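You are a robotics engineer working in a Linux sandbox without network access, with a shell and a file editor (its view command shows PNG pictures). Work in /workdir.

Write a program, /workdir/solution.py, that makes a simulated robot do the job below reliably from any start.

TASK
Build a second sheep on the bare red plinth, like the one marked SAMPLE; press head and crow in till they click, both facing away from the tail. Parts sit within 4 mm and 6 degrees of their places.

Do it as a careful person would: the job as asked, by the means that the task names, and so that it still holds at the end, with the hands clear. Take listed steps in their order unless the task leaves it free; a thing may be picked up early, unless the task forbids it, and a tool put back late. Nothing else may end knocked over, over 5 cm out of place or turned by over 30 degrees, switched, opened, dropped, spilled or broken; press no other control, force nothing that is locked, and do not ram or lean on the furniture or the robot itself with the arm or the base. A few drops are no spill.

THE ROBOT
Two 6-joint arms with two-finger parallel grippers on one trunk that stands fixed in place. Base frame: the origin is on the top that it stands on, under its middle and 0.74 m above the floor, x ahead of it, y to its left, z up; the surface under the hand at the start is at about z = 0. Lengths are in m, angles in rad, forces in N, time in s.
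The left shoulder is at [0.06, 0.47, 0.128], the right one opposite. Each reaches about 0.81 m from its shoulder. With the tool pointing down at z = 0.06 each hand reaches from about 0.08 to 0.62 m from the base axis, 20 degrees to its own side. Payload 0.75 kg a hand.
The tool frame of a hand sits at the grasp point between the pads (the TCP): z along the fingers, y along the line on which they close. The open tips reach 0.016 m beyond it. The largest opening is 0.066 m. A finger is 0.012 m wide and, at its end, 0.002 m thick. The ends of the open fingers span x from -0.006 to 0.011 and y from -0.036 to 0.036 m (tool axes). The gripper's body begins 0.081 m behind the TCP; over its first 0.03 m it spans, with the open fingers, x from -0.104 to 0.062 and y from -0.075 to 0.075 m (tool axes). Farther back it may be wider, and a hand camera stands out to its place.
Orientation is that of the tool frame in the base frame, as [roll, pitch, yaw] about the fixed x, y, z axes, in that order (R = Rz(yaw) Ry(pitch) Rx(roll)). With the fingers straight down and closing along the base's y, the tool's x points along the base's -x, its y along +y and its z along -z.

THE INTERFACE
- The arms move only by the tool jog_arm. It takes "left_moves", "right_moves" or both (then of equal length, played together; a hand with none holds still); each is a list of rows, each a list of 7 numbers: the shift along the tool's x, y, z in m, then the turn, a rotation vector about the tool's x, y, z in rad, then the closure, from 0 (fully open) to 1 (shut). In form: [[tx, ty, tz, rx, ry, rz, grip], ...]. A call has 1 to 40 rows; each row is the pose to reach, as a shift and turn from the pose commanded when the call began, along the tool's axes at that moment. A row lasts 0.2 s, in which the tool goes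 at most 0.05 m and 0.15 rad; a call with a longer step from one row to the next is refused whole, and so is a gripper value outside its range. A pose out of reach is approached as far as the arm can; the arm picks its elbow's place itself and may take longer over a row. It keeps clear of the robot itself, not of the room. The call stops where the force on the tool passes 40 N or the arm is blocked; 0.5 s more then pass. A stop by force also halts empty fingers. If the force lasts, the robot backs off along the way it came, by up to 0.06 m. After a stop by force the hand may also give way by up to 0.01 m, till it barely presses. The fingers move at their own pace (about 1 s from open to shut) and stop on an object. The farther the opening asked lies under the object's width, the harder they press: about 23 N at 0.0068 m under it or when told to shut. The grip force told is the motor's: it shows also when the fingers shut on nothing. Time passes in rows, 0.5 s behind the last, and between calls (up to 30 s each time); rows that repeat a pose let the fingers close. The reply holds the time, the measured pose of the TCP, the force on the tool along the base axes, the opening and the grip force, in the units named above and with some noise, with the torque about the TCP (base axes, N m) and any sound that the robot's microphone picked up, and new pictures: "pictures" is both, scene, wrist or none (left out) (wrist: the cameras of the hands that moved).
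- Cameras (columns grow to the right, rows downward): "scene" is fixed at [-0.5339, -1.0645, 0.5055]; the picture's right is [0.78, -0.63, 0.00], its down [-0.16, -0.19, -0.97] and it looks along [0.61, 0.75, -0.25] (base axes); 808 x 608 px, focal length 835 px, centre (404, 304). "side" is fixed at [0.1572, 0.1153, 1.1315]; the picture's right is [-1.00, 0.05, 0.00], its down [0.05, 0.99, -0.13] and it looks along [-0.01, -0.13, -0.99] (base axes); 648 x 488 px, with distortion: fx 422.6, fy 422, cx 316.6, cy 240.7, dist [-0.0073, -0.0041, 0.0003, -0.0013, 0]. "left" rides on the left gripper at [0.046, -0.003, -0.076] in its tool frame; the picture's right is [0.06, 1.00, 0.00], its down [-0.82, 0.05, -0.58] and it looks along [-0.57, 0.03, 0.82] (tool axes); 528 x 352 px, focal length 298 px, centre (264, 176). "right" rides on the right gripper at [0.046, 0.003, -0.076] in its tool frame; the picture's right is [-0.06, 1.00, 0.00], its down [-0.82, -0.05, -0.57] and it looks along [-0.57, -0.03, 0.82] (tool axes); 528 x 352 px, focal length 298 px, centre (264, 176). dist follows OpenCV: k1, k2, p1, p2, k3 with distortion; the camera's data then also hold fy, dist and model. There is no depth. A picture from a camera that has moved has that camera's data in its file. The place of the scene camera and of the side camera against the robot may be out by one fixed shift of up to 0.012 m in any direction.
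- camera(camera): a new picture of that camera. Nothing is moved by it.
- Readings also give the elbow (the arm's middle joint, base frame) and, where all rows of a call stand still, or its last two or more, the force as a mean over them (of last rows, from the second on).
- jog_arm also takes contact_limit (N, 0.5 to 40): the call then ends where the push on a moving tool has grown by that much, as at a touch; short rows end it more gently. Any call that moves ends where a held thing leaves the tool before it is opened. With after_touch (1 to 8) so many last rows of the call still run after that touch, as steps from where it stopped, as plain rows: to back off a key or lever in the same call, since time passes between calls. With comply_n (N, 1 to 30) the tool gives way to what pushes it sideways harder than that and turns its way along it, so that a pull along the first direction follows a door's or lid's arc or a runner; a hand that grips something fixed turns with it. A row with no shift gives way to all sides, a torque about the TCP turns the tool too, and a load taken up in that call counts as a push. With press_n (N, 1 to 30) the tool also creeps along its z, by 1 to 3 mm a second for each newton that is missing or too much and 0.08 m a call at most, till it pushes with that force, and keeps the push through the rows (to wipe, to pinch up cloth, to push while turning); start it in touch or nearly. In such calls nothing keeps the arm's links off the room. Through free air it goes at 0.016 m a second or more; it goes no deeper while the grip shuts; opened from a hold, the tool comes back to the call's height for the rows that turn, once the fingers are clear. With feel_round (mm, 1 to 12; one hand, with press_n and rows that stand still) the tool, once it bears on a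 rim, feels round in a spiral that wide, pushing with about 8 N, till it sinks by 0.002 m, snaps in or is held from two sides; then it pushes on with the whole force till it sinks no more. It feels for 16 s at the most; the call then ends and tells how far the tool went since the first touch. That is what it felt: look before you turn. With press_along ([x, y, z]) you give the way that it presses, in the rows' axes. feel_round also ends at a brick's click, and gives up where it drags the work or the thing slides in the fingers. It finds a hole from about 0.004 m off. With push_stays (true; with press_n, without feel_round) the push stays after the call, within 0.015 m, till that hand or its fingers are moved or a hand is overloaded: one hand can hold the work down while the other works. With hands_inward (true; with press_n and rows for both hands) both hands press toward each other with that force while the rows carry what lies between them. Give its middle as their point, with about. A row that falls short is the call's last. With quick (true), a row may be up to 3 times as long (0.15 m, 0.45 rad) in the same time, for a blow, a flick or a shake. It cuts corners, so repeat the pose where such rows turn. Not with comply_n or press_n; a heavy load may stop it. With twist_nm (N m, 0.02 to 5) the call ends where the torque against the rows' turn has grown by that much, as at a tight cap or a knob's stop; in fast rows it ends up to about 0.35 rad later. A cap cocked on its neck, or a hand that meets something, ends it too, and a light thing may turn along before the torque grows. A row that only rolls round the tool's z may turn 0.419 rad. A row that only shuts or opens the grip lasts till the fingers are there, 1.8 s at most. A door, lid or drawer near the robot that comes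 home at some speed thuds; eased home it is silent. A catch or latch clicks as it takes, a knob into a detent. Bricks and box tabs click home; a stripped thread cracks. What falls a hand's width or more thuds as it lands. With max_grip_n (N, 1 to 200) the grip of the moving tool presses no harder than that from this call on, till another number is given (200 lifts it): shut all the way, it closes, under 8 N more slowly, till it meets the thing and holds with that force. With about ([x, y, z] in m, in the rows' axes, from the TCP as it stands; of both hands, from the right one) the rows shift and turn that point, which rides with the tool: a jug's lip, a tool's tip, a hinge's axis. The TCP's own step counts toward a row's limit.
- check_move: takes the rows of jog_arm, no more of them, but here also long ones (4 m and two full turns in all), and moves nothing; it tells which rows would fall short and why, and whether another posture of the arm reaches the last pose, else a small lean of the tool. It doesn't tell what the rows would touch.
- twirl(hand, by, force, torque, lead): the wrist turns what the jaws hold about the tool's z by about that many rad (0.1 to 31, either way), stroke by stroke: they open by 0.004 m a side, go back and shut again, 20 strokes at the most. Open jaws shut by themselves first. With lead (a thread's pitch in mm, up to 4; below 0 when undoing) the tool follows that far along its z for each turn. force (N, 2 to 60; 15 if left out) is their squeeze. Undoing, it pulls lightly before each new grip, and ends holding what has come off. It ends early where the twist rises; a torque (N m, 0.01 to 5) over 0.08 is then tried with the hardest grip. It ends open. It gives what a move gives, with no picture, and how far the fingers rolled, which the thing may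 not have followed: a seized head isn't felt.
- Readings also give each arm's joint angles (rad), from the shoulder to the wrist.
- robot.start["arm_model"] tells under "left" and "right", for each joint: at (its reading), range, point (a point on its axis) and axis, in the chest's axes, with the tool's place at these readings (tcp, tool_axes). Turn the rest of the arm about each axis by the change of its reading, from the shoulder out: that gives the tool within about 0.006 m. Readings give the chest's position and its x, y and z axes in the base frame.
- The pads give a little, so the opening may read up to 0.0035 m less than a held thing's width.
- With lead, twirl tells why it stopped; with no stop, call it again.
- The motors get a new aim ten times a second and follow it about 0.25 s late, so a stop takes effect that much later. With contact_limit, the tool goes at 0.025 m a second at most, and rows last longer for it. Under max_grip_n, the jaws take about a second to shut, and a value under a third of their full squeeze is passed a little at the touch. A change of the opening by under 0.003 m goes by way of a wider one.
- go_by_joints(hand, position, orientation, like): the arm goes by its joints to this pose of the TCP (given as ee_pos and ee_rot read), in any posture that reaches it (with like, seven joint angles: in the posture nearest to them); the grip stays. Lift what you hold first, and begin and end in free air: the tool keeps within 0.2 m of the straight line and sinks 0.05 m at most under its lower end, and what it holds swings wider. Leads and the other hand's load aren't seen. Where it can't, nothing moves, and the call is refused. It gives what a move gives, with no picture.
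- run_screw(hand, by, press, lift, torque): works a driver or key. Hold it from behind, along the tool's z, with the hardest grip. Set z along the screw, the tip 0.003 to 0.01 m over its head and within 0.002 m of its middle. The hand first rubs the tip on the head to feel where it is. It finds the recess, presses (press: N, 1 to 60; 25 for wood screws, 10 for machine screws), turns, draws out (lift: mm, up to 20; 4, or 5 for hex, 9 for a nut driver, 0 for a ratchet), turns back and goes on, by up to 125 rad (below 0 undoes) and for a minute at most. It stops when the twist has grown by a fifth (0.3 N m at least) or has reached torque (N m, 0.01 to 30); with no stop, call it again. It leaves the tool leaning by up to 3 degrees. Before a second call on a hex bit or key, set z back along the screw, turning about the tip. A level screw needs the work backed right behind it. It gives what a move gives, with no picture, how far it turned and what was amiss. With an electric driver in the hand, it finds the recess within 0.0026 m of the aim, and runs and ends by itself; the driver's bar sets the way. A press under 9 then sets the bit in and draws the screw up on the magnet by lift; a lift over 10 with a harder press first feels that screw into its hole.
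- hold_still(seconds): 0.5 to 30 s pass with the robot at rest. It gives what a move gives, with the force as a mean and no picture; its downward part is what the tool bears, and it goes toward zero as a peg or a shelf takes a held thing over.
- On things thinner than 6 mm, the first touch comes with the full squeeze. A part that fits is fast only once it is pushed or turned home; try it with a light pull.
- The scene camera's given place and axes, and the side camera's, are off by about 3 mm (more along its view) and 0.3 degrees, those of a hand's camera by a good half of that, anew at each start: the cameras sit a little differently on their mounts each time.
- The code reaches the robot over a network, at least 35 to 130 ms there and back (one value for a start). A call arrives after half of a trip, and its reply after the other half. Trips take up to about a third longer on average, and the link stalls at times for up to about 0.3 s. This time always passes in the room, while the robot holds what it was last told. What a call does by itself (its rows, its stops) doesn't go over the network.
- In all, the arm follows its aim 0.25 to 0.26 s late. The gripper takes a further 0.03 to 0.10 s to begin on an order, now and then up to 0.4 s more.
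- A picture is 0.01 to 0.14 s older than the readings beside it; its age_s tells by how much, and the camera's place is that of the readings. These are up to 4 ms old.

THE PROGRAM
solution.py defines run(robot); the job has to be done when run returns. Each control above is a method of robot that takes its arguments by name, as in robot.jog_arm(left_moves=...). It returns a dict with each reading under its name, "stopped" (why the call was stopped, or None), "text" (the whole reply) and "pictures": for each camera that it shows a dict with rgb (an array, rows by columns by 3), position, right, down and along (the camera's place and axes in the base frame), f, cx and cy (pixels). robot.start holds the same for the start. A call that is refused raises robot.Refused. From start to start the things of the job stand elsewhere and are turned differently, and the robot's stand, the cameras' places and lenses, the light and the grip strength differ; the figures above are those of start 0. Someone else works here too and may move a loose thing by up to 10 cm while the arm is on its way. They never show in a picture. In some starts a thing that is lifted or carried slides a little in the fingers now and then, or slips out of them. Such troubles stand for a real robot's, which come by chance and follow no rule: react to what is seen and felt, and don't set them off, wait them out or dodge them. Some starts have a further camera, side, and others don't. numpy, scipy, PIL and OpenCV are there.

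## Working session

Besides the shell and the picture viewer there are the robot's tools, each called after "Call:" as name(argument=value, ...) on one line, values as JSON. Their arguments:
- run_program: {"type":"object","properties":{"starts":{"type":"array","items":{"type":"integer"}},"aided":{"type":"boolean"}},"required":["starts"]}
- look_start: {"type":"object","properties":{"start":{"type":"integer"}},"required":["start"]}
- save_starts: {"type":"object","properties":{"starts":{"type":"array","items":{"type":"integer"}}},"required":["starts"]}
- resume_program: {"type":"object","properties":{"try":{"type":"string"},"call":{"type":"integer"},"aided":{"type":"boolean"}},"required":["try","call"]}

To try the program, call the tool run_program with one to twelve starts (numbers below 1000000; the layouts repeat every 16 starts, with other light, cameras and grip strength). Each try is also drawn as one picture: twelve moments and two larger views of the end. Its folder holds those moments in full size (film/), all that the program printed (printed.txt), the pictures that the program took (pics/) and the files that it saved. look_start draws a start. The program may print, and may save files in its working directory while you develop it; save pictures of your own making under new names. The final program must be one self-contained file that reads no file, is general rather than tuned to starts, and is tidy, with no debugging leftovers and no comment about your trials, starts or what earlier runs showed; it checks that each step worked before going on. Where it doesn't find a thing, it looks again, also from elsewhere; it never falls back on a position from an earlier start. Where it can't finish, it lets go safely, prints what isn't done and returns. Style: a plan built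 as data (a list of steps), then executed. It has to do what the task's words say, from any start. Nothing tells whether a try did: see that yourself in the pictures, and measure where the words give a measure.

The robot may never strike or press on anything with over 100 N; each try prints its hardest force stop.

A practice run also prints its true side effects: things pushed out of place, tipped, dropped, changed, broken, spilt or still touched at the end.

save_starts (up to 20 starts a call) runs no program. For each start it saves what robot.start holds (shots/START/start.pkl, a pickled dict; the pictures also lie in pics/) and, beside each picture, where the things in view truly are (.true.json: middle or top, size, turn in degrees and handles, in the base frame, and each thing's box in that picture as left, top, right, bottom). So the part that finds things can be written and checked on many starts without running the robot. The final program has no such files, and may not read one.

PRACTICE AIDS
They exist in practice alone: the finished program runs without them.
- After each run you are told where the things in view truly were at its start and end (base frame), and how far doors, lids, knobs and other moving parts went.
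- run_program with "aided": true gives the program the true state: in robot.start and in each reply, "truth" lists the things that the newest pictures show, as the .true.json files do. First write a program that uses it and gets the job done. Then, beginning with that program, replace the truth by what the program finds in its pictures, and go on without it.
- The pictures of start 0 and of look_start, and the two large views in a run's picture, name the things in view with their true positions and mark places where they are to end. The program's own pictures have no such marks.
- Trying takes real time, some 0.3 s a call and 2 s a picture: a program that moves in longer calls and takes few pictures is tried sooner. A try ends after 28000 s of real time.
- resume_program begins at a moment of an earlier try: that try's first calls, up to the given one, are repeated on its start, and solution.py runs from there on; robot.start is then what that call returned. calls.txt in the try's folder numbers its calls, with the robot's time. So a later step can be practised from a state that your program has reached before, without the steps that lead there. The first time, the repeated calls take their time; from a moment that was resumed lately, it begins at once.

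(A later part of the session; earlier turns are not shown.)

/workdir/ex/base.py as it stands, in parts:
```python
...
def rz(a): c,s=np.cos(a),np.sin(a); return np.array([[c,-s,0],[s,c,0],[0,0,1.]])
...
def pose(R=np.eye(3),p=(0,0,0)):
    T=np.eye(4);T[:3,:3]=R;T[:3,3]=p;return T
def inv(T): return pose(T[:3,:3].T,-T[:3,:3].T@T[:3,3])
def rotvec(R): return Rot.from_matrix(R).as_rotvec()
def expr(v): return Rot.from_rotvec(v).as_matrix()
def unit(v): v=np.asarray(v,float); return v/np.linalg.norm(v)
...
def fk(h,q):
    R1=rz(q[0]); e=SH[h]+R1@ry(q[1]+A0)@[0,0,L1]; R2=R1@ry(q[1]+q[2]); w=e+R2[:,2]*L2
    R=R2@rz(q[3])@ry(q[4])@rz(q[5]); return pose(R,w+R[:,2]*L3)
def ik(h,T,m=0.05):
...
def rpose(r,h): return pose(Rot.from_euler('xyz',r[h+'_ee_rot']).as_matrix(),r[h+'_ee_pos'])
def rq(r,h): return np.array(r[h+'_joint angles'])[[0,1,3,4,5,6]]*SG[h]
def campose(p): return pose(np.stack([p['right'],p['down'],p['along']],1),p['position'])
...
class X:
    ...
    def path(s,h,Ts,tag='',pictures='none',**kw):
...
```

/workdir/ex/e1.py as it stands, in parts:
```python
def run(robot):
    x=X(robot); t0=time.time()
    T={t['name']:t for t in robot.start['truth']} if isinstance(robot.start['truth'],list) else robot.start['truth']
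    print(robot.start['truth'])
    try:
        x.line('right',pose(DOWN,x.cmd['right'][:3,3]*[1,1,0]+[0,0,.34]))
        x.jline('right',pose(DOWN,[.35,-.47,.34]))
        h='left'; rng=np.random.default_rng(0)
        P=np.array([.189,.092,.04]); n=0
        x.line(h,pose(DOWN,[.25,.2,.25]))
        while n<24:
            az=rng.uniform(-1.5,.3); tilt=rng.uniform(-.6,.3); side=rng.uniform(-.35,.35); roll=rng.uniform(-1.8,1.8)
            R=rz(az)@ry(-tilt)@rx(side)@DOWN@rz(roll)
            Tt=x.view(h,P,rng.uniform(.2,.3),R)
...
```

Call:
run_program(starts=[11], aided=true)

```text
start 11: the program crashed; ended at 1 s after 1 calls; force stops 0; side effects: none; picture: runs/004_start11/film.png
truly, at the start (base frame, m): red drilled plinth middle [0.189, 0.092, 0.02], turned 90.0 degrees; black dowel leg middle [0.249, 0.266, 0.048], turned -90.0 degrees; black dowel leg middle [0.301, 0.266, 0.048], turned -90.0 degrees; black dowel leg middle [0.249, 0.214, 0.048], turned -90.0 degrees; black dowel leg middle [0.301, 0.214, 0.048], turned -90.0 degrees; woolly sheep body middle [0.46, 0.243, 0.03], turned -169.0 degrees; black sheep head middle [0.297, 0.009, 0.012], turned 165.0 degrees; wooden crow middle [0.392, 0.127, 0.008], turned 33.0 degrees; yellow acorn finial middle [0.274, -0.296, 0.175], turned -90.0 degrees; round lantern roof middle [0.305, -0.35, 0.189], turned -90.0 degrees; yellow acorn finial middle [0.367, -0.35, 0.175], turned -90.0 degrees; finished sample sheep middle [0.592, 0.058, 0.097], turned -79.0 degrees; white chimney middle [0.305, -0.35, 0.086], turned -90.0 degrees; black candle lantern middle [0.305, -0.35, 0.084], turned -90.0 degrees
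truly, at the end (base frame, m): red drilled plinth middle [0.189, 0.092, 0.02], turned 90.0 degrees; black dowel leg middle [0.249, 0.266, 0.048], turned -90.0 degrees; black dowel leg middle [0.301, 0.266, 0.048], turned -90.0 degrees; black dowel leg middle [0.249, 0.214, 0.048], turned -90.0 degrees; black dowel leg middle [0.301, 0.214, 0.048], turned -90.0 degrees; woolly sheep body middle [0.46, 0.243, 0.03], turned -169.0 degrees; black sheep head middle [0.297, 0.009, 0.012], turned 165.0 degrees; wooden crow middle [0.392, 0.127, 0.008], turned 33.0 degrees; yellow acorn finial middle [0.274, -0.296, 0.175], turned -90.0 degrees; round lantern roof middle [0.305, -0.35, 0.189], turned -90.0 degrees; yellow acorn finial middle [0.367, -0.35, 0.175], turned -90.0 degrees; finished sample sheep middle [0.592, 0.058, 0.097], turned -79.0 degrees; white chimney middle [0.305, -0.35, 0.086], turned -90.0 degrees; black candle lantern middle [0.305, -0.35, 0.084], turned -90.0 degrees
me': 'black dowel leg', 'centre': [0.249, 0.266, 0.048], 'size': [0.01, 0.01, 0.08], 'yaw': -90.0, 'tilt': 0, 'foot_top_z': [0.008, 0.088]}, {'name': 'black dowel leg', 'centre': [0.301, 0.266, 0.048], 'size': [0.01, 0.01, 0.08], 'yaw': -90.0, 'tilt': 0, 'foot_top_z': [0.008, 0.088]}, {'name': 'black dowel leg', 'centre': [0.249, 0.214, 0.048], 'size': [0.01, 0.01, 0.08], 'yaw': -90.0, 'tilt': 0, 'foot_top_z': [0.008, 0.088]}, {'name': 'black dowel leg', 'centre': [0.301, 0.214, 0.048], 'size': [0.01, 0.01, 0.08], 'yaw': -90.0, 'tilt': 0, 'foot_top_z': [0.008, 0.088]}, {'name': 'woolly sheep body', 'centre': [0.46, 0.243, 0.03], 'size': [0.135, 0.057, 0.06], 'yaw': -169.0, 'tilt': 0, 'foot_top_z': [0.0, 0.06]}, {'name': 'black sheep head', 'centre': [0.297, 0.009, 0.012], 'size': [0.048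, 0.054, 0.062], 'yaw': 165.0, 'tilt': 67, 'foot_top_z': [-0.032, 0.056]}, {'name': 'wooden crow', 'centre': [0.392, 0.127, 0.008], 'size': [0.08, 0.018, 0.062], 'yaw': 33.0, 'tilt': 87, 'foot_top_z': [-0.007, 0.023]}, {'name': 'yellow acorn finial', 'centre': [0.274, -0.296, 0.175], 'size': [0.025, 0.025, 0.031], 'yaw': -90.0, 'tilt': 0, 'foot_top_z': [0.16, 0.191]}, {'name': 'round lantern roof', 'centre': [0.305, -0.35, 0.189], 'size': [0.156, 0.156, 0.079], 'yaw': -90.0, 'tilt': 0, 'foot_top_z': [0.15, 0.229]}, {'name': 'yellow acorn finial', 'centre': [0.367, -0.35, 0.175], 'size': [0.025, 0.025, 0.031], 'yaw': -90.0, 'tilt': 0, 'foot_top_z': [0.16, 0.191]}, {'name': 'finished sample sheep', 'centre': [0.592, 0.058, 0.097], 'size': [0.18, 0.11, 0.194], 'yaw': -79.0, 'tilt': 0, 'foot_top_z': [0.0, 0.194]}, {'name': 'white chimney', 'centre': [0.305, -0.35, 0.086], 'size': [0.056, 0.056, 0.124], 'yaw': -90.0, 'tilt': 0, 'foot_top_z': [0.024, 0.148]}, {'name': 'black candle lantern', 'centre': [0.305, -0.35, 0.084], 'size': [0.164, 0.164, 0.168], 'yaw': -90.0, 'tilt': 0, 'foot_top_z': [0.0, 0.169]}]
wall 1.2048215866088867
Traceback (most recent call last):
  File "solution.py", line 73, in run
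    x.jline('right',pose(DOWN,[.35,-.47,.34]))
    ~~~~~~~^^^^^^^^^^^^^^^^^^^^^^^^^^^^^^^^^^^
  File "solution.py", line 60, in jline
    Ts=[fk(h,a+(b-a)*k/n) for k in range(n+1)]
                ~^~
TypeError: unsupported operand type(s) for -: 'float' and 'NoneType'
```

```bash
cd /workdir; sed -i "s/x.line('right',pose(DOWN,x.cmd\['right'\]\[:3,3\]\*\[1,1,0\]+\[0,0,.34\]))/x.line('right',pose(DOWN,[.26,-.13,.3]))/; /print(robot.start\['truth'\])/d" ex/e1.py; cat ex/base.py ex/e1.py > solution.py
```

```text
(no output)
```

Call:
run_program(starts=[11], aided=true)

```text
start 11: the program crashed; ended at 132 s after 68 calls; force stops 0; side effects: none; picture: runs/005_start11/film.png
truly, at the start (base frame, m): red drilled plinth middle [0.189, 0.092, 0.02], turned 90.0 degrees; black dowel leg middle [0.249, 0.266, 0.048], turned -90.0 degrees; black dowel leg middle [0.301, 0.266, 0.048], turned -90.0 degrees; black dowel leg middle [0.249, 0.214, 0.048], turned -90.0 degrees; black dowel leg middle [0.301, 0.214, 0.048], turned -90.0 degrees; woolly sheep body middle [0.46, 0.243, 0.03], turned -169.0 degrees; black sheep head middle [0.297, 0.009, 0.012], turned 165.0 degrees; wooden crow middle [0.392, 0.127, 0.008], turned 33.0 degrees; yellow acorn finial middle [0.274, -0.296, 0.175], turned -90.0 degrees; round lantern roof middle [0.305, -0.35, 0.189], turned -90.0 degrees; yellow acorn finial middle [0.367, -0.35, 0.175], turned -90.0 degrees; finished sample sheep middle [0.592, 0.058, 0.097], turned -79.0 degrees; white chimney middle [0.305, -0.35, 0.086], turned -90.0 degrees; black candle lantern middle [0.305, -0.35, 0.084], turned -90.0 degrees
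truly, at the end (base frame, m): red drilled plinth middle [0.189, 0.092, 0.02], turned 90.0 degrees; black dowel leg middle [0.249, 0.266, 0.048], turned -90.0 degrees; black dowel leg middle [0.301, 0.266, 0.048], turned -90.0 degrees; black dowel leg middle [0.249, 0.214, 0.048], turned -90.0 degrees; black dowel leg middle [0.301, 0.214, 0.048], turned -90.0 degrees; woolly sheep body middle [0.46, 0.243, 0.03], turned -169.0 degrees; black sheep head middle [0.297, 0.009, 0.012], turned 165.0 degrees; wooden crow middle [0.392, 0.127, 0.008], turned 33.0 degrees; finished sample sheep middle [0.592, 0.058, 0.097], turned -79.0 degrees; yellow acorn finial middle [0.367, -0.35, 0.175], turned -90.0 degrees; round lantern roof middle [0.305, -0.35, 0.189], turned -90.0 degrees; yellow acorn finial middle [0.274, -0.296, 0.175], turned -90.0 degrees; cracked chimney middle [0.315, -0.505, 0.062], turned -90.0 degrees; white chimney middle [0.305, -0.35, 0.086], turned -90.0 degrees; black candle lantern middle [0.305, -0.35, 0.084], turned -90.0 degrees; scrap tray middle [0.325, -0.64, 0.015], turned -90.0 degrees
2] [2.4, -8.3, 2.9] 98.0
1 6 [  1.5  -2.2 -13.5] [ 3.28  0.99 -0.22] [3.3, -8.8, 2.6] 98.8
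1 5 [  1.9  -1.9 -13.5] [ 3.17  1.02 -0.07] [2.1, -4.7, -0.4] 99.6
1 4 [  1.8  -1.9 -13.5] [ 3.17  1.02 -0.07] [-0.6, -1.8, -0.9] 100.3
1 3 [  1.8  -1.9 -13.4] [ 3.17  1.02 -0.07] [-0.9, 0.9, -2.3] 101.1
1 2 [  1.9  -2.1 -13. ] [ 3.17  1.01 -0.18] [-3.1, 8.0, -4.6] 101.9
1 0 [  2.2  -3.4 -11.2] [ 2.89  0.95 -0.2 ] [-2.8, 10.1, -3.8] 102.7
2 1 [ 2.  -4.6 -9.9] [ 2.82  0.9  -0.18] [-3.5, 9.9, -2.7] 103.4
2 2 [ 1.6 -4.2 -9.6] [ 2.89  0.95 -0.2 ] [-3.2, 9.5, -3.9] 104.2
2 3 [ 1.9 -4.5 -8.9] [ 2.89  0.95 -0.2 ] [-3.6, 9.8, -3.1] 105.0
2 4 [ 2.  -4.8 -8.1] [ 2.89  0.95 -0.2 ] [-2.7, 7.5, -4.1] 105.8
2 6 [ 1.4 -4.4 -7.1] [ 3.12  1.02 -0.16] [-2.7, 9.3, -4.4] 106.5
2 5 [ 1.5 -4.7 -6.8] [ 3.01  1.04 -0.24] [-1.0, 2.2, -1.3] 107.3
2 4 [ 1.5 -4.7 -6.7] [ 3.01  1.04 -0.24] [0.4, 0.9, -0.5] 108.1
2 3 [ 1.9 -5.1 -6.7] [ 2.89  0.95 -0.2 ] [0.4, -0.4, 1.5] 108.9
2 2 [ 2.  -5.6 -6.9] [ 2.82  0.9  -0.18] [0.9, -0.8, 1.8] 109.7
2 0 [ 1.9 -6.  -7. ] [ 2.72  0.93 -0.15] [1.3, 0.7, 1.8] 110.4
time: 110.4
left_ee_pos: [0.1511, 0.0886, 0.1369]
left_ee_rot: [3.096, -0.325, 2.953]
left_contact_force: [1.3, 0.7, 1.8]
left_torque: [0.24, -0.02, -0.04]
left_finger_gap: 0.0659
left_finger_force: 0.0
left_joint angles: [1.21, 0.278, 0.0, 1.545, 0.251, 1.534, 0.977]
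left_elbow: [0.1089, 0.34, 0.4002]
right_ee_pos: [0.3508, -0.4744, 0.3369]
right_ee_rot: [3.117, -0.007, 3.138]
right_contact_force: [0.9, 0.2, 0.6]
right_torque: [-0.01, 0.03, 0.02]
right_finger_gap: 0.0659
right_finger_force: 0.1
right_joint angles: [-0.031, -0.162, 0.0, 1.382, 0.026, 1.929, -0.021]
right_elbow: [0.0702, -0.4699, 0.4341]
left joints allow a turn about the tool's z of: [4.014, -2.094]
chest position: [-0.0001, 0.0001, 0.128]
chest axes: [[1.0, 0.0, 0.0], [0.0, 1.0, 0.0], [0.0, 0.0, 1.0]]
hardest press of base, trunk or arm so far: 36 N
stops so far: 1
wall 160.44860553741455
Traceback (most recent call last):
  File "solution.py", line 98, in run
    x.jline(h,Tt,tag=name,pictures='wrist')
    ~~~~~~~^^^^^^^^^^^^^^^^^^^^^^^^^^^^^^^^
  File "solution.py", line 60, in jline
    Ts=[fk(h,a+(b-a)*k/n) for k in range(n+1)]
                ~^~
TypeError: unsupported operand type(s) for -: 'float' and 'NoneType'
```

```bash
cd /workdir; ls runs/005_start11 runs/005_start11/film; head -48 runs/005_start11/printed.txt; head -8 runs/005_start11/calls.txt | cut -c1-200
```

```text
runs/005_start11:
calls.txt
film
film.png
log.pkl
pics
printed.txt
solution.py

runs/005_start11/film:
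00_0s.png
01_10s.png
02_23s.png
03_36s.png
04_47s.png
05_64s.png
06_72s.png
07_87s.png
08_98s.png
09_110s.png
10_125s.png
11_132s.png
1 [ 1.3  1.5 -1.4] [ 0.53 -0.44  0.1 ] [-9.7, 15.3, -5.8] 10.4
2 [  2.6  -3.8 -12.6] [1.57 0.12 0.34] [4.9, -14.2, 1.3] 16.6
3 [ 1.4 -0.8 -4.3] [ 1.24  0.09 -0.41] [6.6, -9.5, 2.1] 19.6
4 [ 0.2  2.5 -0.3] [ 0.45 -0.08  0.41] [-3.8, 13.1, -3.5] 23.2
5 [ 1.8 -1.8 -8.9] [ 1.37  0.24 -0.56] [7.6, -12.3, 1.5] 26.6
6 [ 1.5 -1.1 -4.6] [1.31 0.34 0.36] [3.9, -9.4, 2.0] 29.6
7 [-0.2  2.6 -0.7] [ 0.48 -0.53 -0.31] [-4.4, 9.1, -4.7] 32.0
8 [-0.6  1.3 -0.2] [ 0.31 -0.62  0.1 ] [-8.3, 10.6, -4.9] 33.6
9 [0.3 2.3 1.8] [0.52 0.27 0.36] [-5.9, 13.5, -2.6] 36.0
10 [ 1.6 -1.3 -7.8] [1.55 0.23 0.39] [5.8, -11.4, 1.6] 37.8
11 [ 0.2  1.4 -0.3] [ 0.33 -0.43 -0.5 ] [-8.4, 10.9, -3.7] 39.8
12 [-0.2 -0.7 -9.6] [1.62 0.65 0.08] [-2.8, 3.9, -4.2] 41.6
13 [0.6 0.7 0.3] [ 0.16 -0.05 -0.08] [-7.2, 16.7, -6.3] 43.1
14 [ 1.2 -1.7 -4.8] [ 1.14 -0.02 -0.67] [5.4, -9.1, 3.6] 47.4
15 [-0.9  0.4 -7.8] [ 1.25  0.69 -0.12] [0.1, -0.8, -4.7] 51.2
16 [-0.8  1.4 -0.9] [ 0.57 -0.41 -0.4 ] [-10.2, 12.6, -6.5] 58.7
17 [ 1.5 -1.8 -5.6] [1.1  0.47 0.27] [6.4, -9.8, 1.5] 63.9
18 [ 0.2  2.4 -0.5] [ 0.04 -0.45  0.58] [-4.5, 8.9, -4.2] 65.3
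STOP plinth stopped in row 5 (left hand): the arm was blocked (upper arm on something outside); the commanded pose is now the measured one
19 [ 0.4 -3.7 -6.5] [3.03 1.24 0.02] [-1.6, 2.2, -5.3] 67.0
20 [  1.5  -5.8 -14.1] [ 2.77  1.19 -0.26] [-8.0, 23.9, -4.7] 72.0
21 [  2.5 -10.3  -6.2] [3.45 1.24 0.09] [2.5, -10.6, 3.2] 76.8
22 [ 0.6 -5.  -8.6] [ 2.35  0.78 -0.22] [-5.4, 13.5, -3.0] 79.4
23 [ 1.2 -7.1 -9.5] [ 2.47  1.05 -0.28] [-5.6, 13.5, -3.1] 80.7
24 [  1.8 -10.3 -17.4] [3.81 1.94 0.16] [5.9, -13.1, 1.7] 83.7
0 1 [ 2.2 -6.7 -5.5] [ 2.03  0.53 -0.23] [-0.4, 1.3, 1.2] 87.9
0 2 [ 2.5 -6.6 -5.7] [ 2.14  0.51 -0.21] [-1.4, 1.5, 2.3] 88.7
0 3 [ 3.3 -6.1 -6.5] [ 2.27  0.6  -0.13] [-2.0, 5.8, 0.2] 89.4
0 4 [ 3.7 -6.2 -6.6] [ 2.27  0.6  -0.13] [-4.1, 6.2, 0.7] 90.2
0 6 [ 5.4 -5.6 -7.2] [ 2.38  0.64 -0.05] [-3.4, 9.1, -1.4] 91.0
0 5 [ 5.5 -5.6 -7.4] [ 2.38  0.64 -0.05] [-2.4, 7.1, -1.1] 91.8
0 4 [ 5.5 -5.7 -7.4] [ 2.38  0.64 -0.05] [-1.5, 3.7, 0.5] 92.5
0 3 [ 5.3 -5.8 -7.5] [ 2.38  0.64 -0.05] [0.3, 2.0, 0.9] 93.3
0 2 [ 4.  -6.1 -7.7] [ 2.38  0.64 -0.17] [1.1, -0.4, 1.5] 94.1
0 0 [ 2.6 -6.3 -7.6] [ 2.44  0.63 -0.24] [0.6, -1.0, 2.5] 94.9
1 1 [ 2.4 -6.1 -8.5] [ 2.57  0.72 -0.22] [3.3, -4.6, 4.0] 95.7
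1 2 [ 2.  -5.1 -9.3] [ 2.7   0.81 -0.26] [2.5, -6.9, 3.7] 96.4
1 3 [  1.8  -4.5 -10.4] [ 2.88  0.9  -0.15] [2.3, -6.2, 2.6] 97.2
1 4 [  1.5  -3.7 -11.8] [ 2.98  0.88 -0.12] [2.4, -8.3, 2.9] 98.0
1 6 [  1.5  -2.2 -13.5] [ 3.28  0.99 -0.22] [3.3, -8.8, 2.6] 98.8
1 5 [  1.9  -1.9 -13.5] [ 3.17  1.02 -0.07] [2.1, -4.7, -0.4] 99.6
1 4 [  1.8  -1.9 -13.5] [ 3.17  1.02 -0.07] [-0.6, -1.8, -0.9] 100.3
1 3 [  1.8  -1.9 -13.4] [ 3.17  1.02 -0.07] [-0.9, 0.9, -2.3] 101.1
1 2 [  1.9  -2.1 -13. ] [ 3.17  1.01 -0.18] [-3.1, 8.0, -4.6] 101.9
1 0 [  2.2  -3.4 -11.2] [ 2.89  0.95 -0.2 ] [-2.8, 10.1, -3.8] 102.7
2 1 [ 2.  -4.6 -9.9] [ 2.82  0.9  -0.18] [-3.5, 9.9, -2.7] 103.4
2 2 [ 1.6 -4.2 -9.6] [ 2.89  0.95 -0.2 ] [-3.2, 9.5, -3.9] 104.2
2 3 [ 1.9 -4.5 -8.9] [ 2.89  0.95 -0.2 ] [-3.6, 9.8, -3.1] 105.0
1 1.9 s jog_arm
2 5.3 s jog_arm
3 7.2 s jog_arm
4 10.4 s jog_arm
5 16.6 s jog_arm
6 19.6 s jog_arm
7 23.2 s jog_arm
8 26.6 s jog_arm
```

View /workdir/runs/005_start11/film.png

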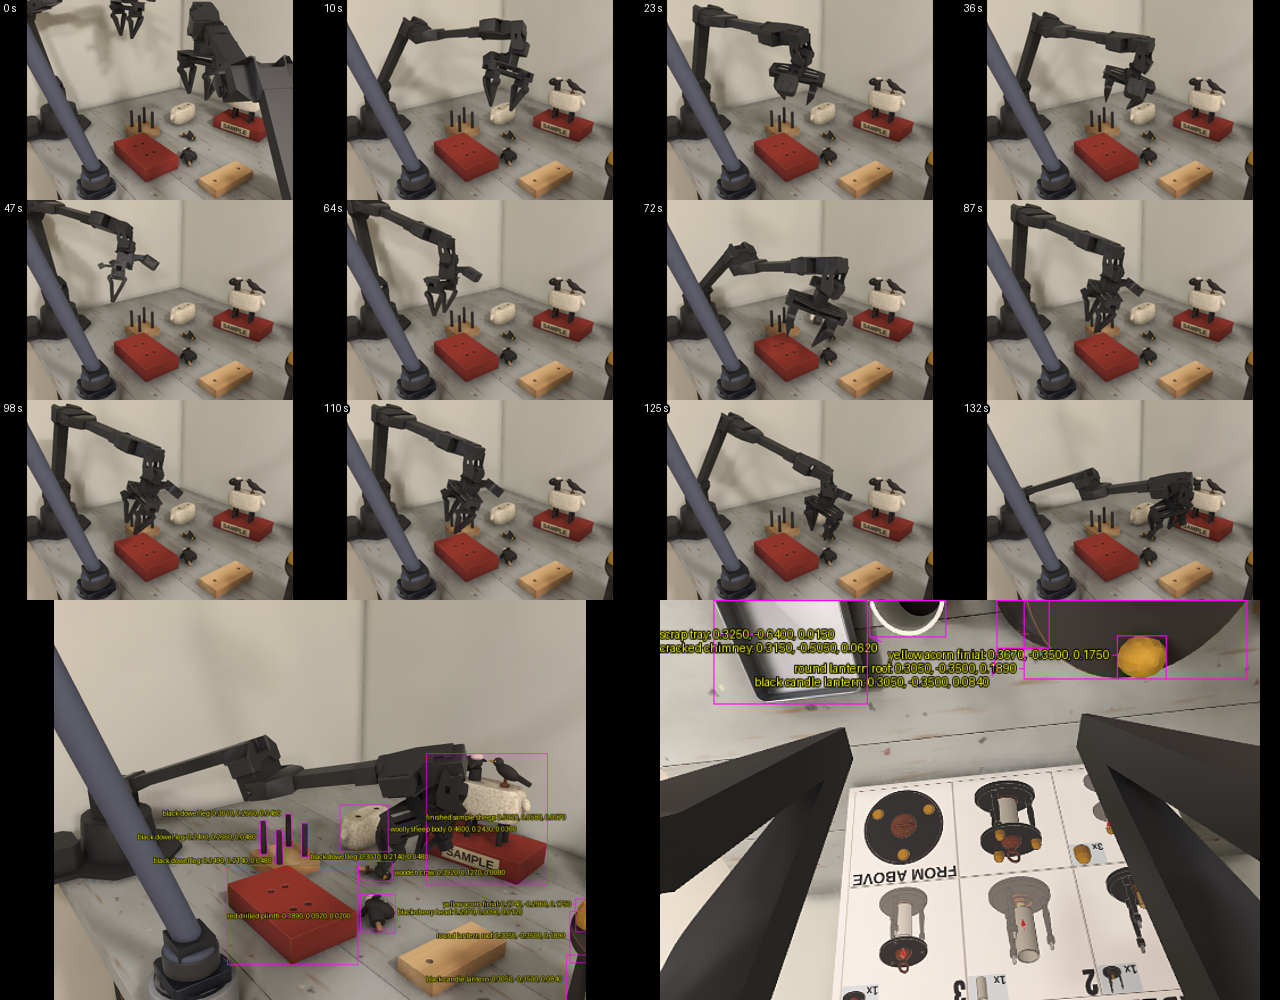

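```bash
cd /workdir; cat > ex/ld.py <<'E'
import sys; sys.path.insert(0,'/workdir/ex')
from base import *
np.set_printoptions(suppress=True,linewidth=200,precision=3)
def load(run):
    L=pickle.load(open(f'/workdir/runs/{run}/log.pkl','rb'))
    for d in L:
        for c,p in d['pictures'].items():
            p['bgr']=cv2.imdecode(np.frombuffer(p['rgb'],np.uint8),1); p['rgb']=p['bgr'][:,:,::-1]
    return L
def sheet(ims,n,path,sc=1):
    ims=list(ims)
    while len(ims)%n: ims.append(np.zeros_like(ims[0]))
    a=np.vstack([np.hstack(ims[i:i+n]) for i in range(0,len(ims),n)])
    cv2.imwrite(path,cv2.resize(a,None,fx=sc,fy=sc,interpolation=cv2.INTER_AREA if sc<1 else cv2.INTER_CUBIC) if sc!=1 else a)
E
python3 - <<'E'
import sys; sys.path.insert(0,'ex')
from ld import *
L=load('005_start11')
for i,d in enumerate(L):
    if d['tag']=='plinth':
        q=ik('left',d['cmd']['left'],0); qr=rq(d,'left')
        print(i,q, np.degrees(qr-q).round(2), (fk('left',qr)[:3,3]-rpose(d,'left')[:3,3])*1e3, d['stopped'] and d['left_elbow'])
sheet([d['pictures']['left']['bgr'] for d in L if d['tag']=='plinth' and d['pictures']][:6]+[d['pictures']['left']['bgr'] for d in L if d['tag']=='crow' and d['pictures']][:3],3,'v/a.png')
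E
```

```text
4 [-0.995  0.561  0.917 -0.475  1.73  -2.502] [ 0.03 -0.12  0.27  0.63  0.02  0.04] [0.152 0.313 0.146] None
5 [-1.264  0.418  1.13   0.23   2.044  0.803] [ 0.01  2.16 -0.64  0.36  0.14 -0.26] [-0.282  0.018  0.643] None
6 [-0.949 -0.186  2.034 -0.365  1.336  0.171] [-0.25  1.27 -0.51  0.69  0.35 -0.15] [ 0.135  0.07  -0.232] None
7 [-1.21   0.298  1.378  0.222  1.692  1.318] [ 0.01 -0.08  0.34  0.19  0.26 -0.34] [-0.328 -0.139 -0.335] None
8 [-0.958  0.189  1.615 -0.361  1.694  0.062] [-0.28  1.68 -0.49  0.56  0.13  0.2 ] [-0.417  0.061  0.341] None
9 [-1.193 -0.274  2.108  0.159  1.121  0.76 ] [-0.06  1.48 -0.6   0.19  0.58 -0.37] [-0.463 -0.314 -0.148] None
10 [-1.16  -0.052  1.836 -0.12   1.455  0.026] [-0.32 -0.36  0.38  0.69  0.06 -0.1 ] [-0.154 -0.135  0.641] None
11 [-0.92   0.302  1.31  -0.284  2.023  0.279] [-0.16 -0.39  0.48  0.58 -0.24 -0.2 ] [0.169 0.385 0.063] None
12 [-1.082  0.474  1.192  0.03   1.917  1.125] [ 0.17 -0.04 -0.18  0.04  0.77 -0.03] [ 0.01  -0.099  0.262] None
13 [-1.139 -0.057  1.862  0.14   1.246  1.225] [-0.1   1.67 -0.42  0.44  0.41 -0.53] [-0.104  0.22  -0.14 ] None
14 [-0.967  0.339  1.422 -0.129  1.758  1.024] [-0.18 -0.09  0.25  0.58 -0.02  0.22] [-0.158  0.022 -0.36 ] None
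15 [-0.926  0.312  1.31  -0.032  1.731  1.602] [-0.24  1.33  0.07  0.44  0.22 -0.37] [ 0.138  0.469 -0.094] None
16 [-1.168  0.47   1.096  0.186  1.971  1.233] [-0.02 -0.07  0.1   0.24  0.06  0.21] [-0.181  0.008  0.047] None
17 [-0.996 -0.237  2.012 -0.46   1.352 -0.383] [-0.32  1.28 -0.44  0.65  0.25  0.2 ] [-0.061  0.381 -0.217] None
18 [-0.99  -0.234  1.99   0.019  1.199  1.28 ] [-0.15  1.05  0.38  0.21  0.1  -0.08] [ 0.115  0.428 -0.274] None
19 [-0.86   0.41   1.189 -0.564  1.537 -2.611] [-0.22 -0.1   0.17  0.61  0.14  0.17] [-0.28  -0.268 -0.328] None
20 [-1.063 -0.164  2.046 -0.294  1.234 -0.003] [ 0.01  1.38 -0.41  0.19  0.13 -0.24] [-0.003  0.315  0.23 ] None
21 [-1.124  0.039  1.828 -0.144  1.396  0.174] [-0.01 -0.51  0.67  0.37 -0.4  -0.67] [0.033 0.004 0.059] None
22 [-0.854 -0.469  2.338 -0.304  1.07   0.783] [-1.48  3.07 -1.55  1.6   1.08 -2.34] [-0.098 -0.037  0.026] [0.0169, 0.521, 0.4271]
23 [-1.259  0.764  0.708 -0.222  1.973 -2.21 ] [ 0.06  5.86 -7.55 -0.79  4.58 -0.86] [0.032 0.077 0.076] None
24 [-1.39  -0.334  2.019  0.165  1.419  0.052] [ 0.51  4.52 -3.07 -0.64  1.99  0.8 ] [-0.164 -0.205  0.614] None
25 [-1.241  0.332  1.414 -0.176  1.736 -0.716] [-0.13  2.97 -2.28  0.    1.85 -0.26] [ 0.272  0.575 -0.197] None
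26 [-1.21   0.474  1.115 -0.248  2.03  -0.732] [-0.17  3.83 -3.65 -0.4   2.47 -0.66] [ 0.058 -0.263 -0.03 ] None
27 [-1.106  0.168  1.572 -0.005  1.652  0.71 ] [-0.36  5.4  -3.48 -0.26  2.46 -0.48] [-0.214 -0.02   0.29 ] None
```

View /workdir/v/a.png

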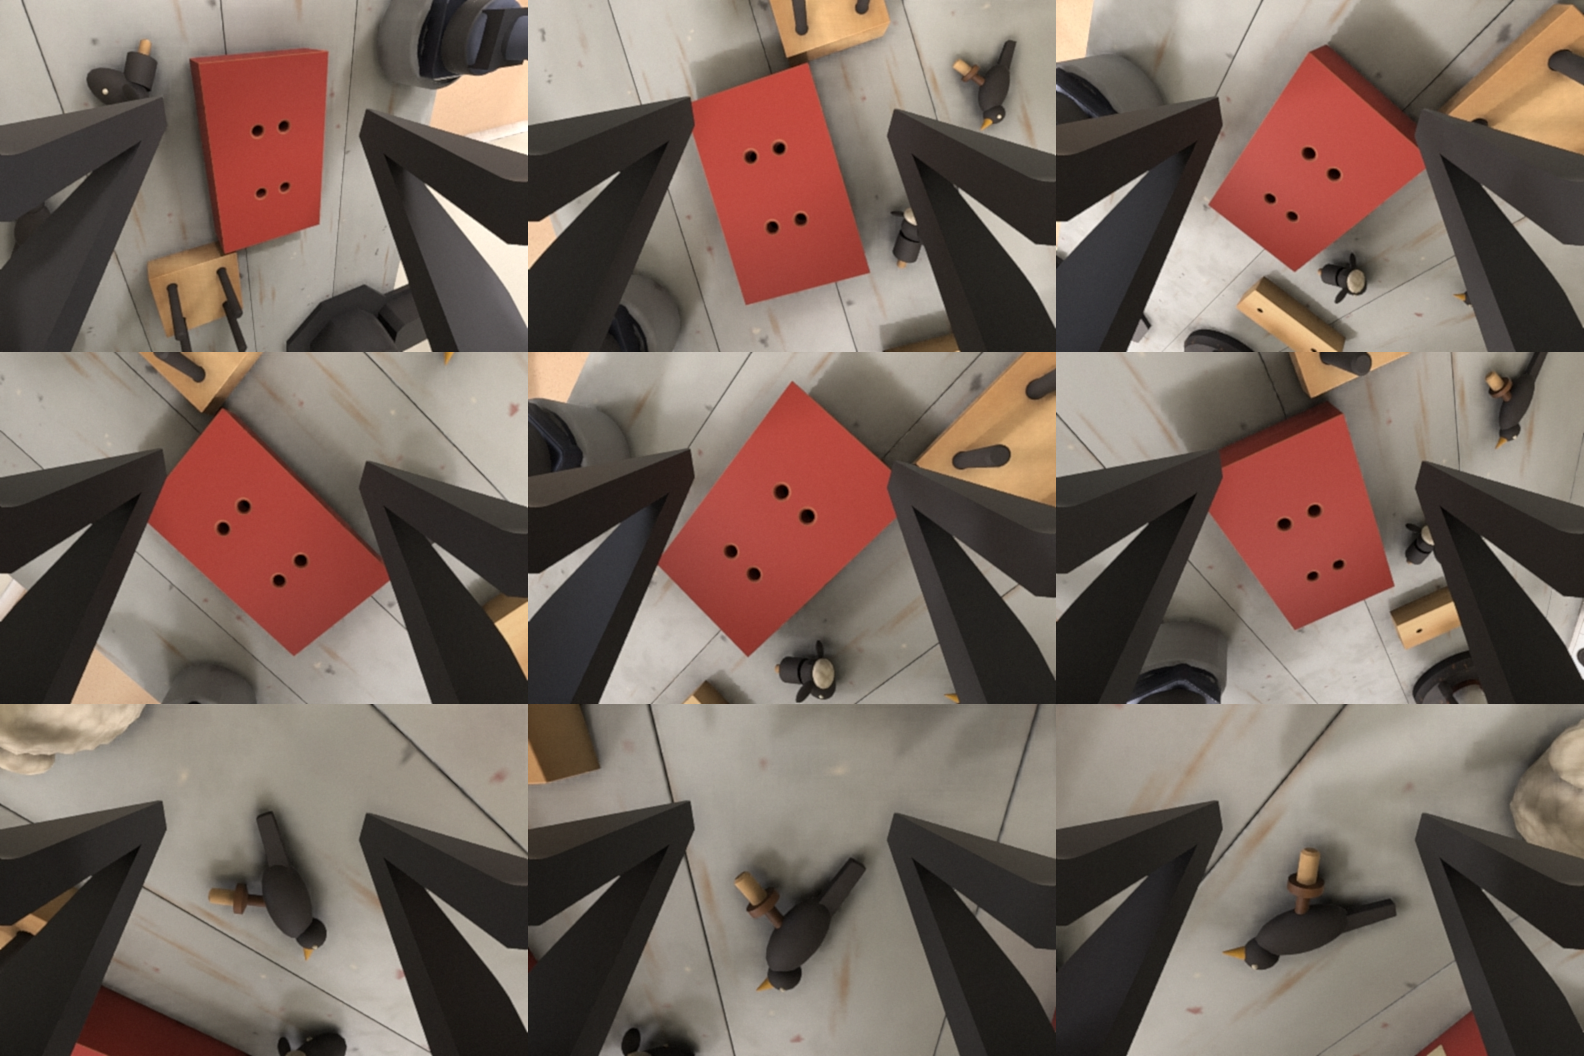

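```bash
cd /workdir; cat > ex/fit0.py <<'E'
from ld import *
from scipy.optimize import least_squares
from scipy.ndimage import map_coordinates
def proj(p,Tc,X):
    Y=(X-Tc[:3,3])@Tc[:3,:3]; return Y[:,:2]/Y[:,2:]*p['f']+[p['cx'],p['cy']]
BOX=np.array([[x,y,z] for x in(-.09,.09) for y in(-.055,.055) for z in(0,.04)])
def holes(p):
    im=p['rgb'].astype(float); red=((im[...,0]>1.7*im[...,1])&(im[...,0]>60)).astype(np.uint8)
    n,l,st,c=cv2.connectedComponentsWithStats(1-red,connectivity=4); out=[]
    for i in range(1,n):
        x,y,w,h,a=st[i]
        if 25<a<1500 and x>0 and y>0 and a>.6*w*h and im[l==i].mean()<70:
            m=cv2.dilate((l==i).astype(np.uint8),np.ones((5,5),np.uint8))>0
            ring=cv2.dilate(m.astype(np.uint8),np.ones((5,5),np.uint8))>0
            bg=np.median(im[ring&~m][:,0]); wgt=np.clip((bg*.75-im[...,0])/(bg*.3),0,1)*m
            yy,xx=np.mgrid[:m.shape[0],:m.shape[1]]
            out.append([(wgt*xx).sum()/wgt.sum()+.5,(wgt*yy).sum()/wgt.sum()+.5,wgt.sum()])
    return np.array(out)
def edges(p,Tc,rng):
    im=p['rgb'].astype(float); F=im[...,0]-im[...,1]; uv=proj(p,Tc,BOX)
    h=cv2.convexHull(uv.astype(np.float32),returnPoints=False)[:,0]; X=[];N=[]
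    for a,b in zip(h,np.roll(h,-1)):
        d=uv[b]-uv[a]; n=unit([d[1],-d[0]]); n*=np.sign(n@(uv[a]-uv.mean(0)))
        k=int(np.linalg.norm(d)/5)
        for t in np.linspace(0,1,k+2)[1:-1]: X.append(BOX[a]+(BOX[b]-BOX[a])*t); N.append(n)
    X=np.array(X);N=np.array(N);u=proj(p,Tc,X); s=np.arange(-rng-4,rng+4.01,.5)
    P=u[:,None]+s[None,:,None]*N[:,None]-.5
    g=lambda A:map_coordinates(A,[P[...,1],P[...,0]],order=1,cval=np.nan)
    f=g(F); R=g(im[...,0]); G=g(im[...,1]); out=[]
    for i in range(len(X)):
        if np.isnan(f[i]).any(): continue
        isred=R[i]>1.6*G[i]+5
        k=np.where(isred[:-1]&~isred[1:])[0]; k=k[(k>6)&(k<len(s)-8)]
        if len(k)!=1: continue
        k=k[0]; a=f[i,k-6:k-3].mean(); b=f[i,k+4:k+7].mean()
        if G[i,k+4:k+7].mean()<65 or a-b<25: continue
        off=s[k-6]-.25+((f[i,k-6:k+7]-b)/(a-b)).sum()*.5
        out.append([*X[i],*N[i],*(u[i]+off*N[i])])
    return np.array(out)
def step(T,v): return pose(T[:3,:3]@expr(v[:3]),T[:3,3]+v[3:])
def fit(p,Tw,hx=.03,hy=.012):
    H=np.array([[x,y,.04] for x in(-hx,hx) for y in(-hy,hy)]); hs=holes(p); Tc=inv(Tw)@campose(p)
    if len(hs)!=4: return None
    u=proj(p,Tc,H); u+=hs[:,:2].mean(0)-u.mean(0); hs=hs[[np.argmin(np.linalg.norm(hs[:,:2]-x,axis=1)) for x in u]]
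    v=least_squares(lambda v:np.r_[(proj(p,step(Tc,v),H)-hs[:,:2]).ravel(),v[:3]*30,v[3:]*100],np.zeros(6)).x; Tc=step(Tc,v)
    for rng in(14,8,4,3):
        E=edges(p,Tc,rng)
        f=lambda v:np.r_[(proj(p,step(Tc,v),H)-hs[:,:2]).ravel()*.5,((proj(p,step(Tc,v),E[:,:3])-E[:,5:])*E[:,3:5]).sum(1)]
        r=least_squares(f,np.zeros(6),loss='cauchy',f_scale=rng/6); Tc=step(Tc,r.x)
    d=np.c_[(hs[:,:2]-[p['cx'],p['cy']])/p['f'],np.ones(4)]@Tc[:3,:3].T; W=Tc[:3,3]+d*((.04-Tc[2,3])/d[:,2:])
    return Tw@Tc,np.median(abs(r.fun)),len(E),W
if __name__=='__main__':
    L=load('005_start11'); Tw=pose(rz(np.pi/2),[.189,.092,0]); cam=inv(rpose(L[0],'left'))@campose(L[0]['pictures']['left']); D=[]
    for i,d in enumerate(L):
        if d['tag'] in('plinth','step') and d['pictures']:
            p=d['pictures']['left']; r=fit(p,Tw)
            if r is None: print(i,'none'); continue
            T=r[0]@inv(cam); Tr=rpose(d,'left'); D.append((rq(d,'left'),Tr,T))
            print(i,rq(d,'left').round(2),((T[:3,3]-Tr[:3,3])*1e3).round(1),np.degrees(rotvec(T[:3,:3]@Tr[:3,:3].T)).round(2),round(r[1],2),r[2],(abs(r[3][:,:2]).mean(0)*1e3).round(1))
    pickle.dump(D,open('/workdir/v/D11.pkl','wb'))
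E
cd ex; python3 fit0.py
```

```text
4 [-1.    0.56  0.92 -0.46  1.73 -2.5 ] [ 8.6  5.7 -6.1] [ 3.16 -0.3   2.13] 0.1 82 [30.9 12.7]
5 [-1.26  0.46  1.12  0.24  2.05  0.8 ] [2.  0.1 1.4] [ 1.74 -3.21  2.27] 0.06 121 [31.  12.5]
6 [-0.95 -0.16  2.02 -0.35  1.34  0.17] [ 2.9  4.3 -2.9] [ 2.57 -0.73  1.15] 0.11 95 [31.4 12.6]
7 [-1.21  0.3   1.38  0.22  1.7   1.31] [2.9 1.2 1.4] [ 2.06 -2.65  2.18] 0.11 75 [31.  12.5]
8 [-0.96  0.22  1.61 -0.35  1.7   0.06] [ 3.1  2.6 -2.4] [ 3.29 -1.57  1.25] 0.13 121 [31.2 12.5]
9 [-1.19 -0.25  2.1   0.16  1.13  0.75] [ 3.1  2.8 -0.2] [ 1.34 -1.45  1.7 ] 0.06 90 [31.4 12.6]
10 [-1.17 -0.06  1.84 -0.11  1.46  0.02] [ 5.1  3.4 -1.3] [ 1.87 -1.77  1.66] 0.11 104 [31.4 12.6]
11 [-0.92  0.3   1.32 -0.27  2.02  0.28] [1.  1.5 0.7] [ 3.66 -2.43  1.78] 0.21 95 [31.2 12.5]
12 [-1.08  0.47  1.19  0.03  1.93  1.12] [ 5.2 -0.3  0.5] [ 3.41 -1.88  1.65] 0.12 90 [31.1 12.7]
13 [-1.14 -0.03  1.86  0.15  1.25  1.22] [3.  4.  1.6] [ 1.84 -1.82  1.76] 0.08 99 [31.4 12.7]
14 [-0.97  0.34  1.43 -0.12  1.76  1.03] [ 6.2 -0.   1. ] [ 4.09 -1.07  1.07] 0.12 87 [31.1 12.7]
15 [-0.93  0.34  1.31 -0.02  1.74  1.6 ] [ 5.6  0.4 -0.3] [ 3.89 -0.74  1.62] 0.08 75 [31.1 12.8]
16 [-1.17  0.47  1.1   0.19  1.97  1.24] [1.5 1.2 1.9] [ 2.29 -3.    2.42] 0.13 83 [31.  12.6]
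17 [-1.   -0.22  2.   -0.45  1.36 -0.38] [ 4.5  4.9 -3.7] [ 2.5  -0.52  1.14] 0.15 90 [31.3 12.6]
18 [-0.99 -0.22  2.    0.02  1.2   1.28] [2.2 5.9 1.6] [ 2.14 -1.21  1.75] 0.07 82 [31.6 12.7]
19 [-0.86  0.41  1.19 -0.55  1.54 -2.61] [ 5.4  3.9 -8.4] [3.97 0.23 1.28] 0.08 75 [31.  12.7]
20 [-1.06 -0.14  2.04 -0.29  1.24 -0.01] [ 3.7  4.3 -3.2] [ 2.18 -0.98  1.08] 0.09 104 [31.3 12.6]
21 [-1.12  0.03  1.84 -0.14  1.39  0.16] [ 4.1  3.4 -1.6] [ 2.05 -1.72  1.48] 0.11 123 [31.3 12.5]
22 none
23 none
24 [-1.38 -0.26  1.96  0.15  1.45  0.07] [4.5 2.2 1.7] [ 1.05 -2.25  2.06] 0.11 91 [31.4 12.6]
25 [-1.24  0.38  1.37 -0.18  1.77 -0.72] [ 6.3  1.  -2.1] [ 2.5  -2.64  1.53] 0.14 121 [31.  12.5]
26 [-1.21  0.54  1.05 -0.26  2.07 -0.74] [ 4.7 -0.2 -2.6] [ 2.89 -3.26  1.75] 0.11 114 [30.9 12.6]
27 [-1.11  0.26  1.51 -0.01  1.7   0.7 ] [ 3.2  2.  -0.1] [ 2.51 -2.17  1.83] 0.1 117 [31.1 12.5]
28 [-1.21  0.27  1.55 -0.25  1.53 -0.97] [ 5.6  2.2 -3.3] [ 2.61 -2.49  1.4 ] 0.12 132 [30.9 12.5]
31 [-1.21  0.27  1.55 -0.25  1.53 -0.97] [ 6.1  2.  -3.1] [ 2.51 -2.28  1.42] 0.14 136 [30.9 12.5]
33 [-1.2   0.28  1.55 -0.25  1.53 -0.97] [ 6.3  2.2 -3.2] [ 2.5  -2.19  1.41] 0.15 136 [30.9 12.5]
36 [-1.2   0.28  1.55 -0.25  1.53 -0.97] [ 6.1  2.2 -3.4] [ 2.57 -2.22  1.38] 0.15 136 [30.9 12.5]
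38 [-1.21  0.28  1.55 -0.25  1.53 -0.97] [ 5.8  2.1 -3.5] [ 2.62 -2.4   1.41] 0.12 133 [30.9 12.5]
41 [-1.21  0.28  1.56 -0.25  1.52 -0.97] [ 5.6  2.3 -3.5] [ 2.6  -2.55  1.32] 0.12 133 [30.9 12.5]
43 [-1.21  0.28  1.57 -0.25  1.52 -0.97] [ 5.4  2.2 -3.2] [ 2.64 -2.44  1.39] 0.13 134 [31.  12.5]
46 [-1.21  0.28  1.57 -0.25  1.52 -0.97] [ 5.7  2.2 -3.3] [ 2.67 -2.38  1.26] 0.11 133 [31.  12.5]
48 [-1.21  0.28  1.56 -0.25  1.52 -0.97] [ 5.6  1.9 -3.5] [ 2.59 -2.51  1.39] 0.12 135 [30.9 12.5]
51 [-1.21  0.28  1.55 -0.25  1.53 -0.97] [ 5.6  2.3 -3.3] [ 2.6  -2.46  1.36] 0.13 132 [30.9 12.5]
53 [-1.21  0.28  1.55 -0.25  1.54 -0.98] [ 5.8  2.1 -3.3] [ 2.58 -2.49  1.37] 0.13 130 [30.9 12.5]
56 [-1.21  0.28  1.54 -0.25  1.54 -0.98] [ 5.5  2.2 -3.3] [ 2.62 -2.45  1.42] 0.13 130 [30.9 12.5]
58 [-1.21  0.28  1.54 -0.25  1.53 -0.98] [ 5.6  2.2 -3.5] [ 2.55 -2.56  1.44] 0.11 132 [30.9 12.5]
```

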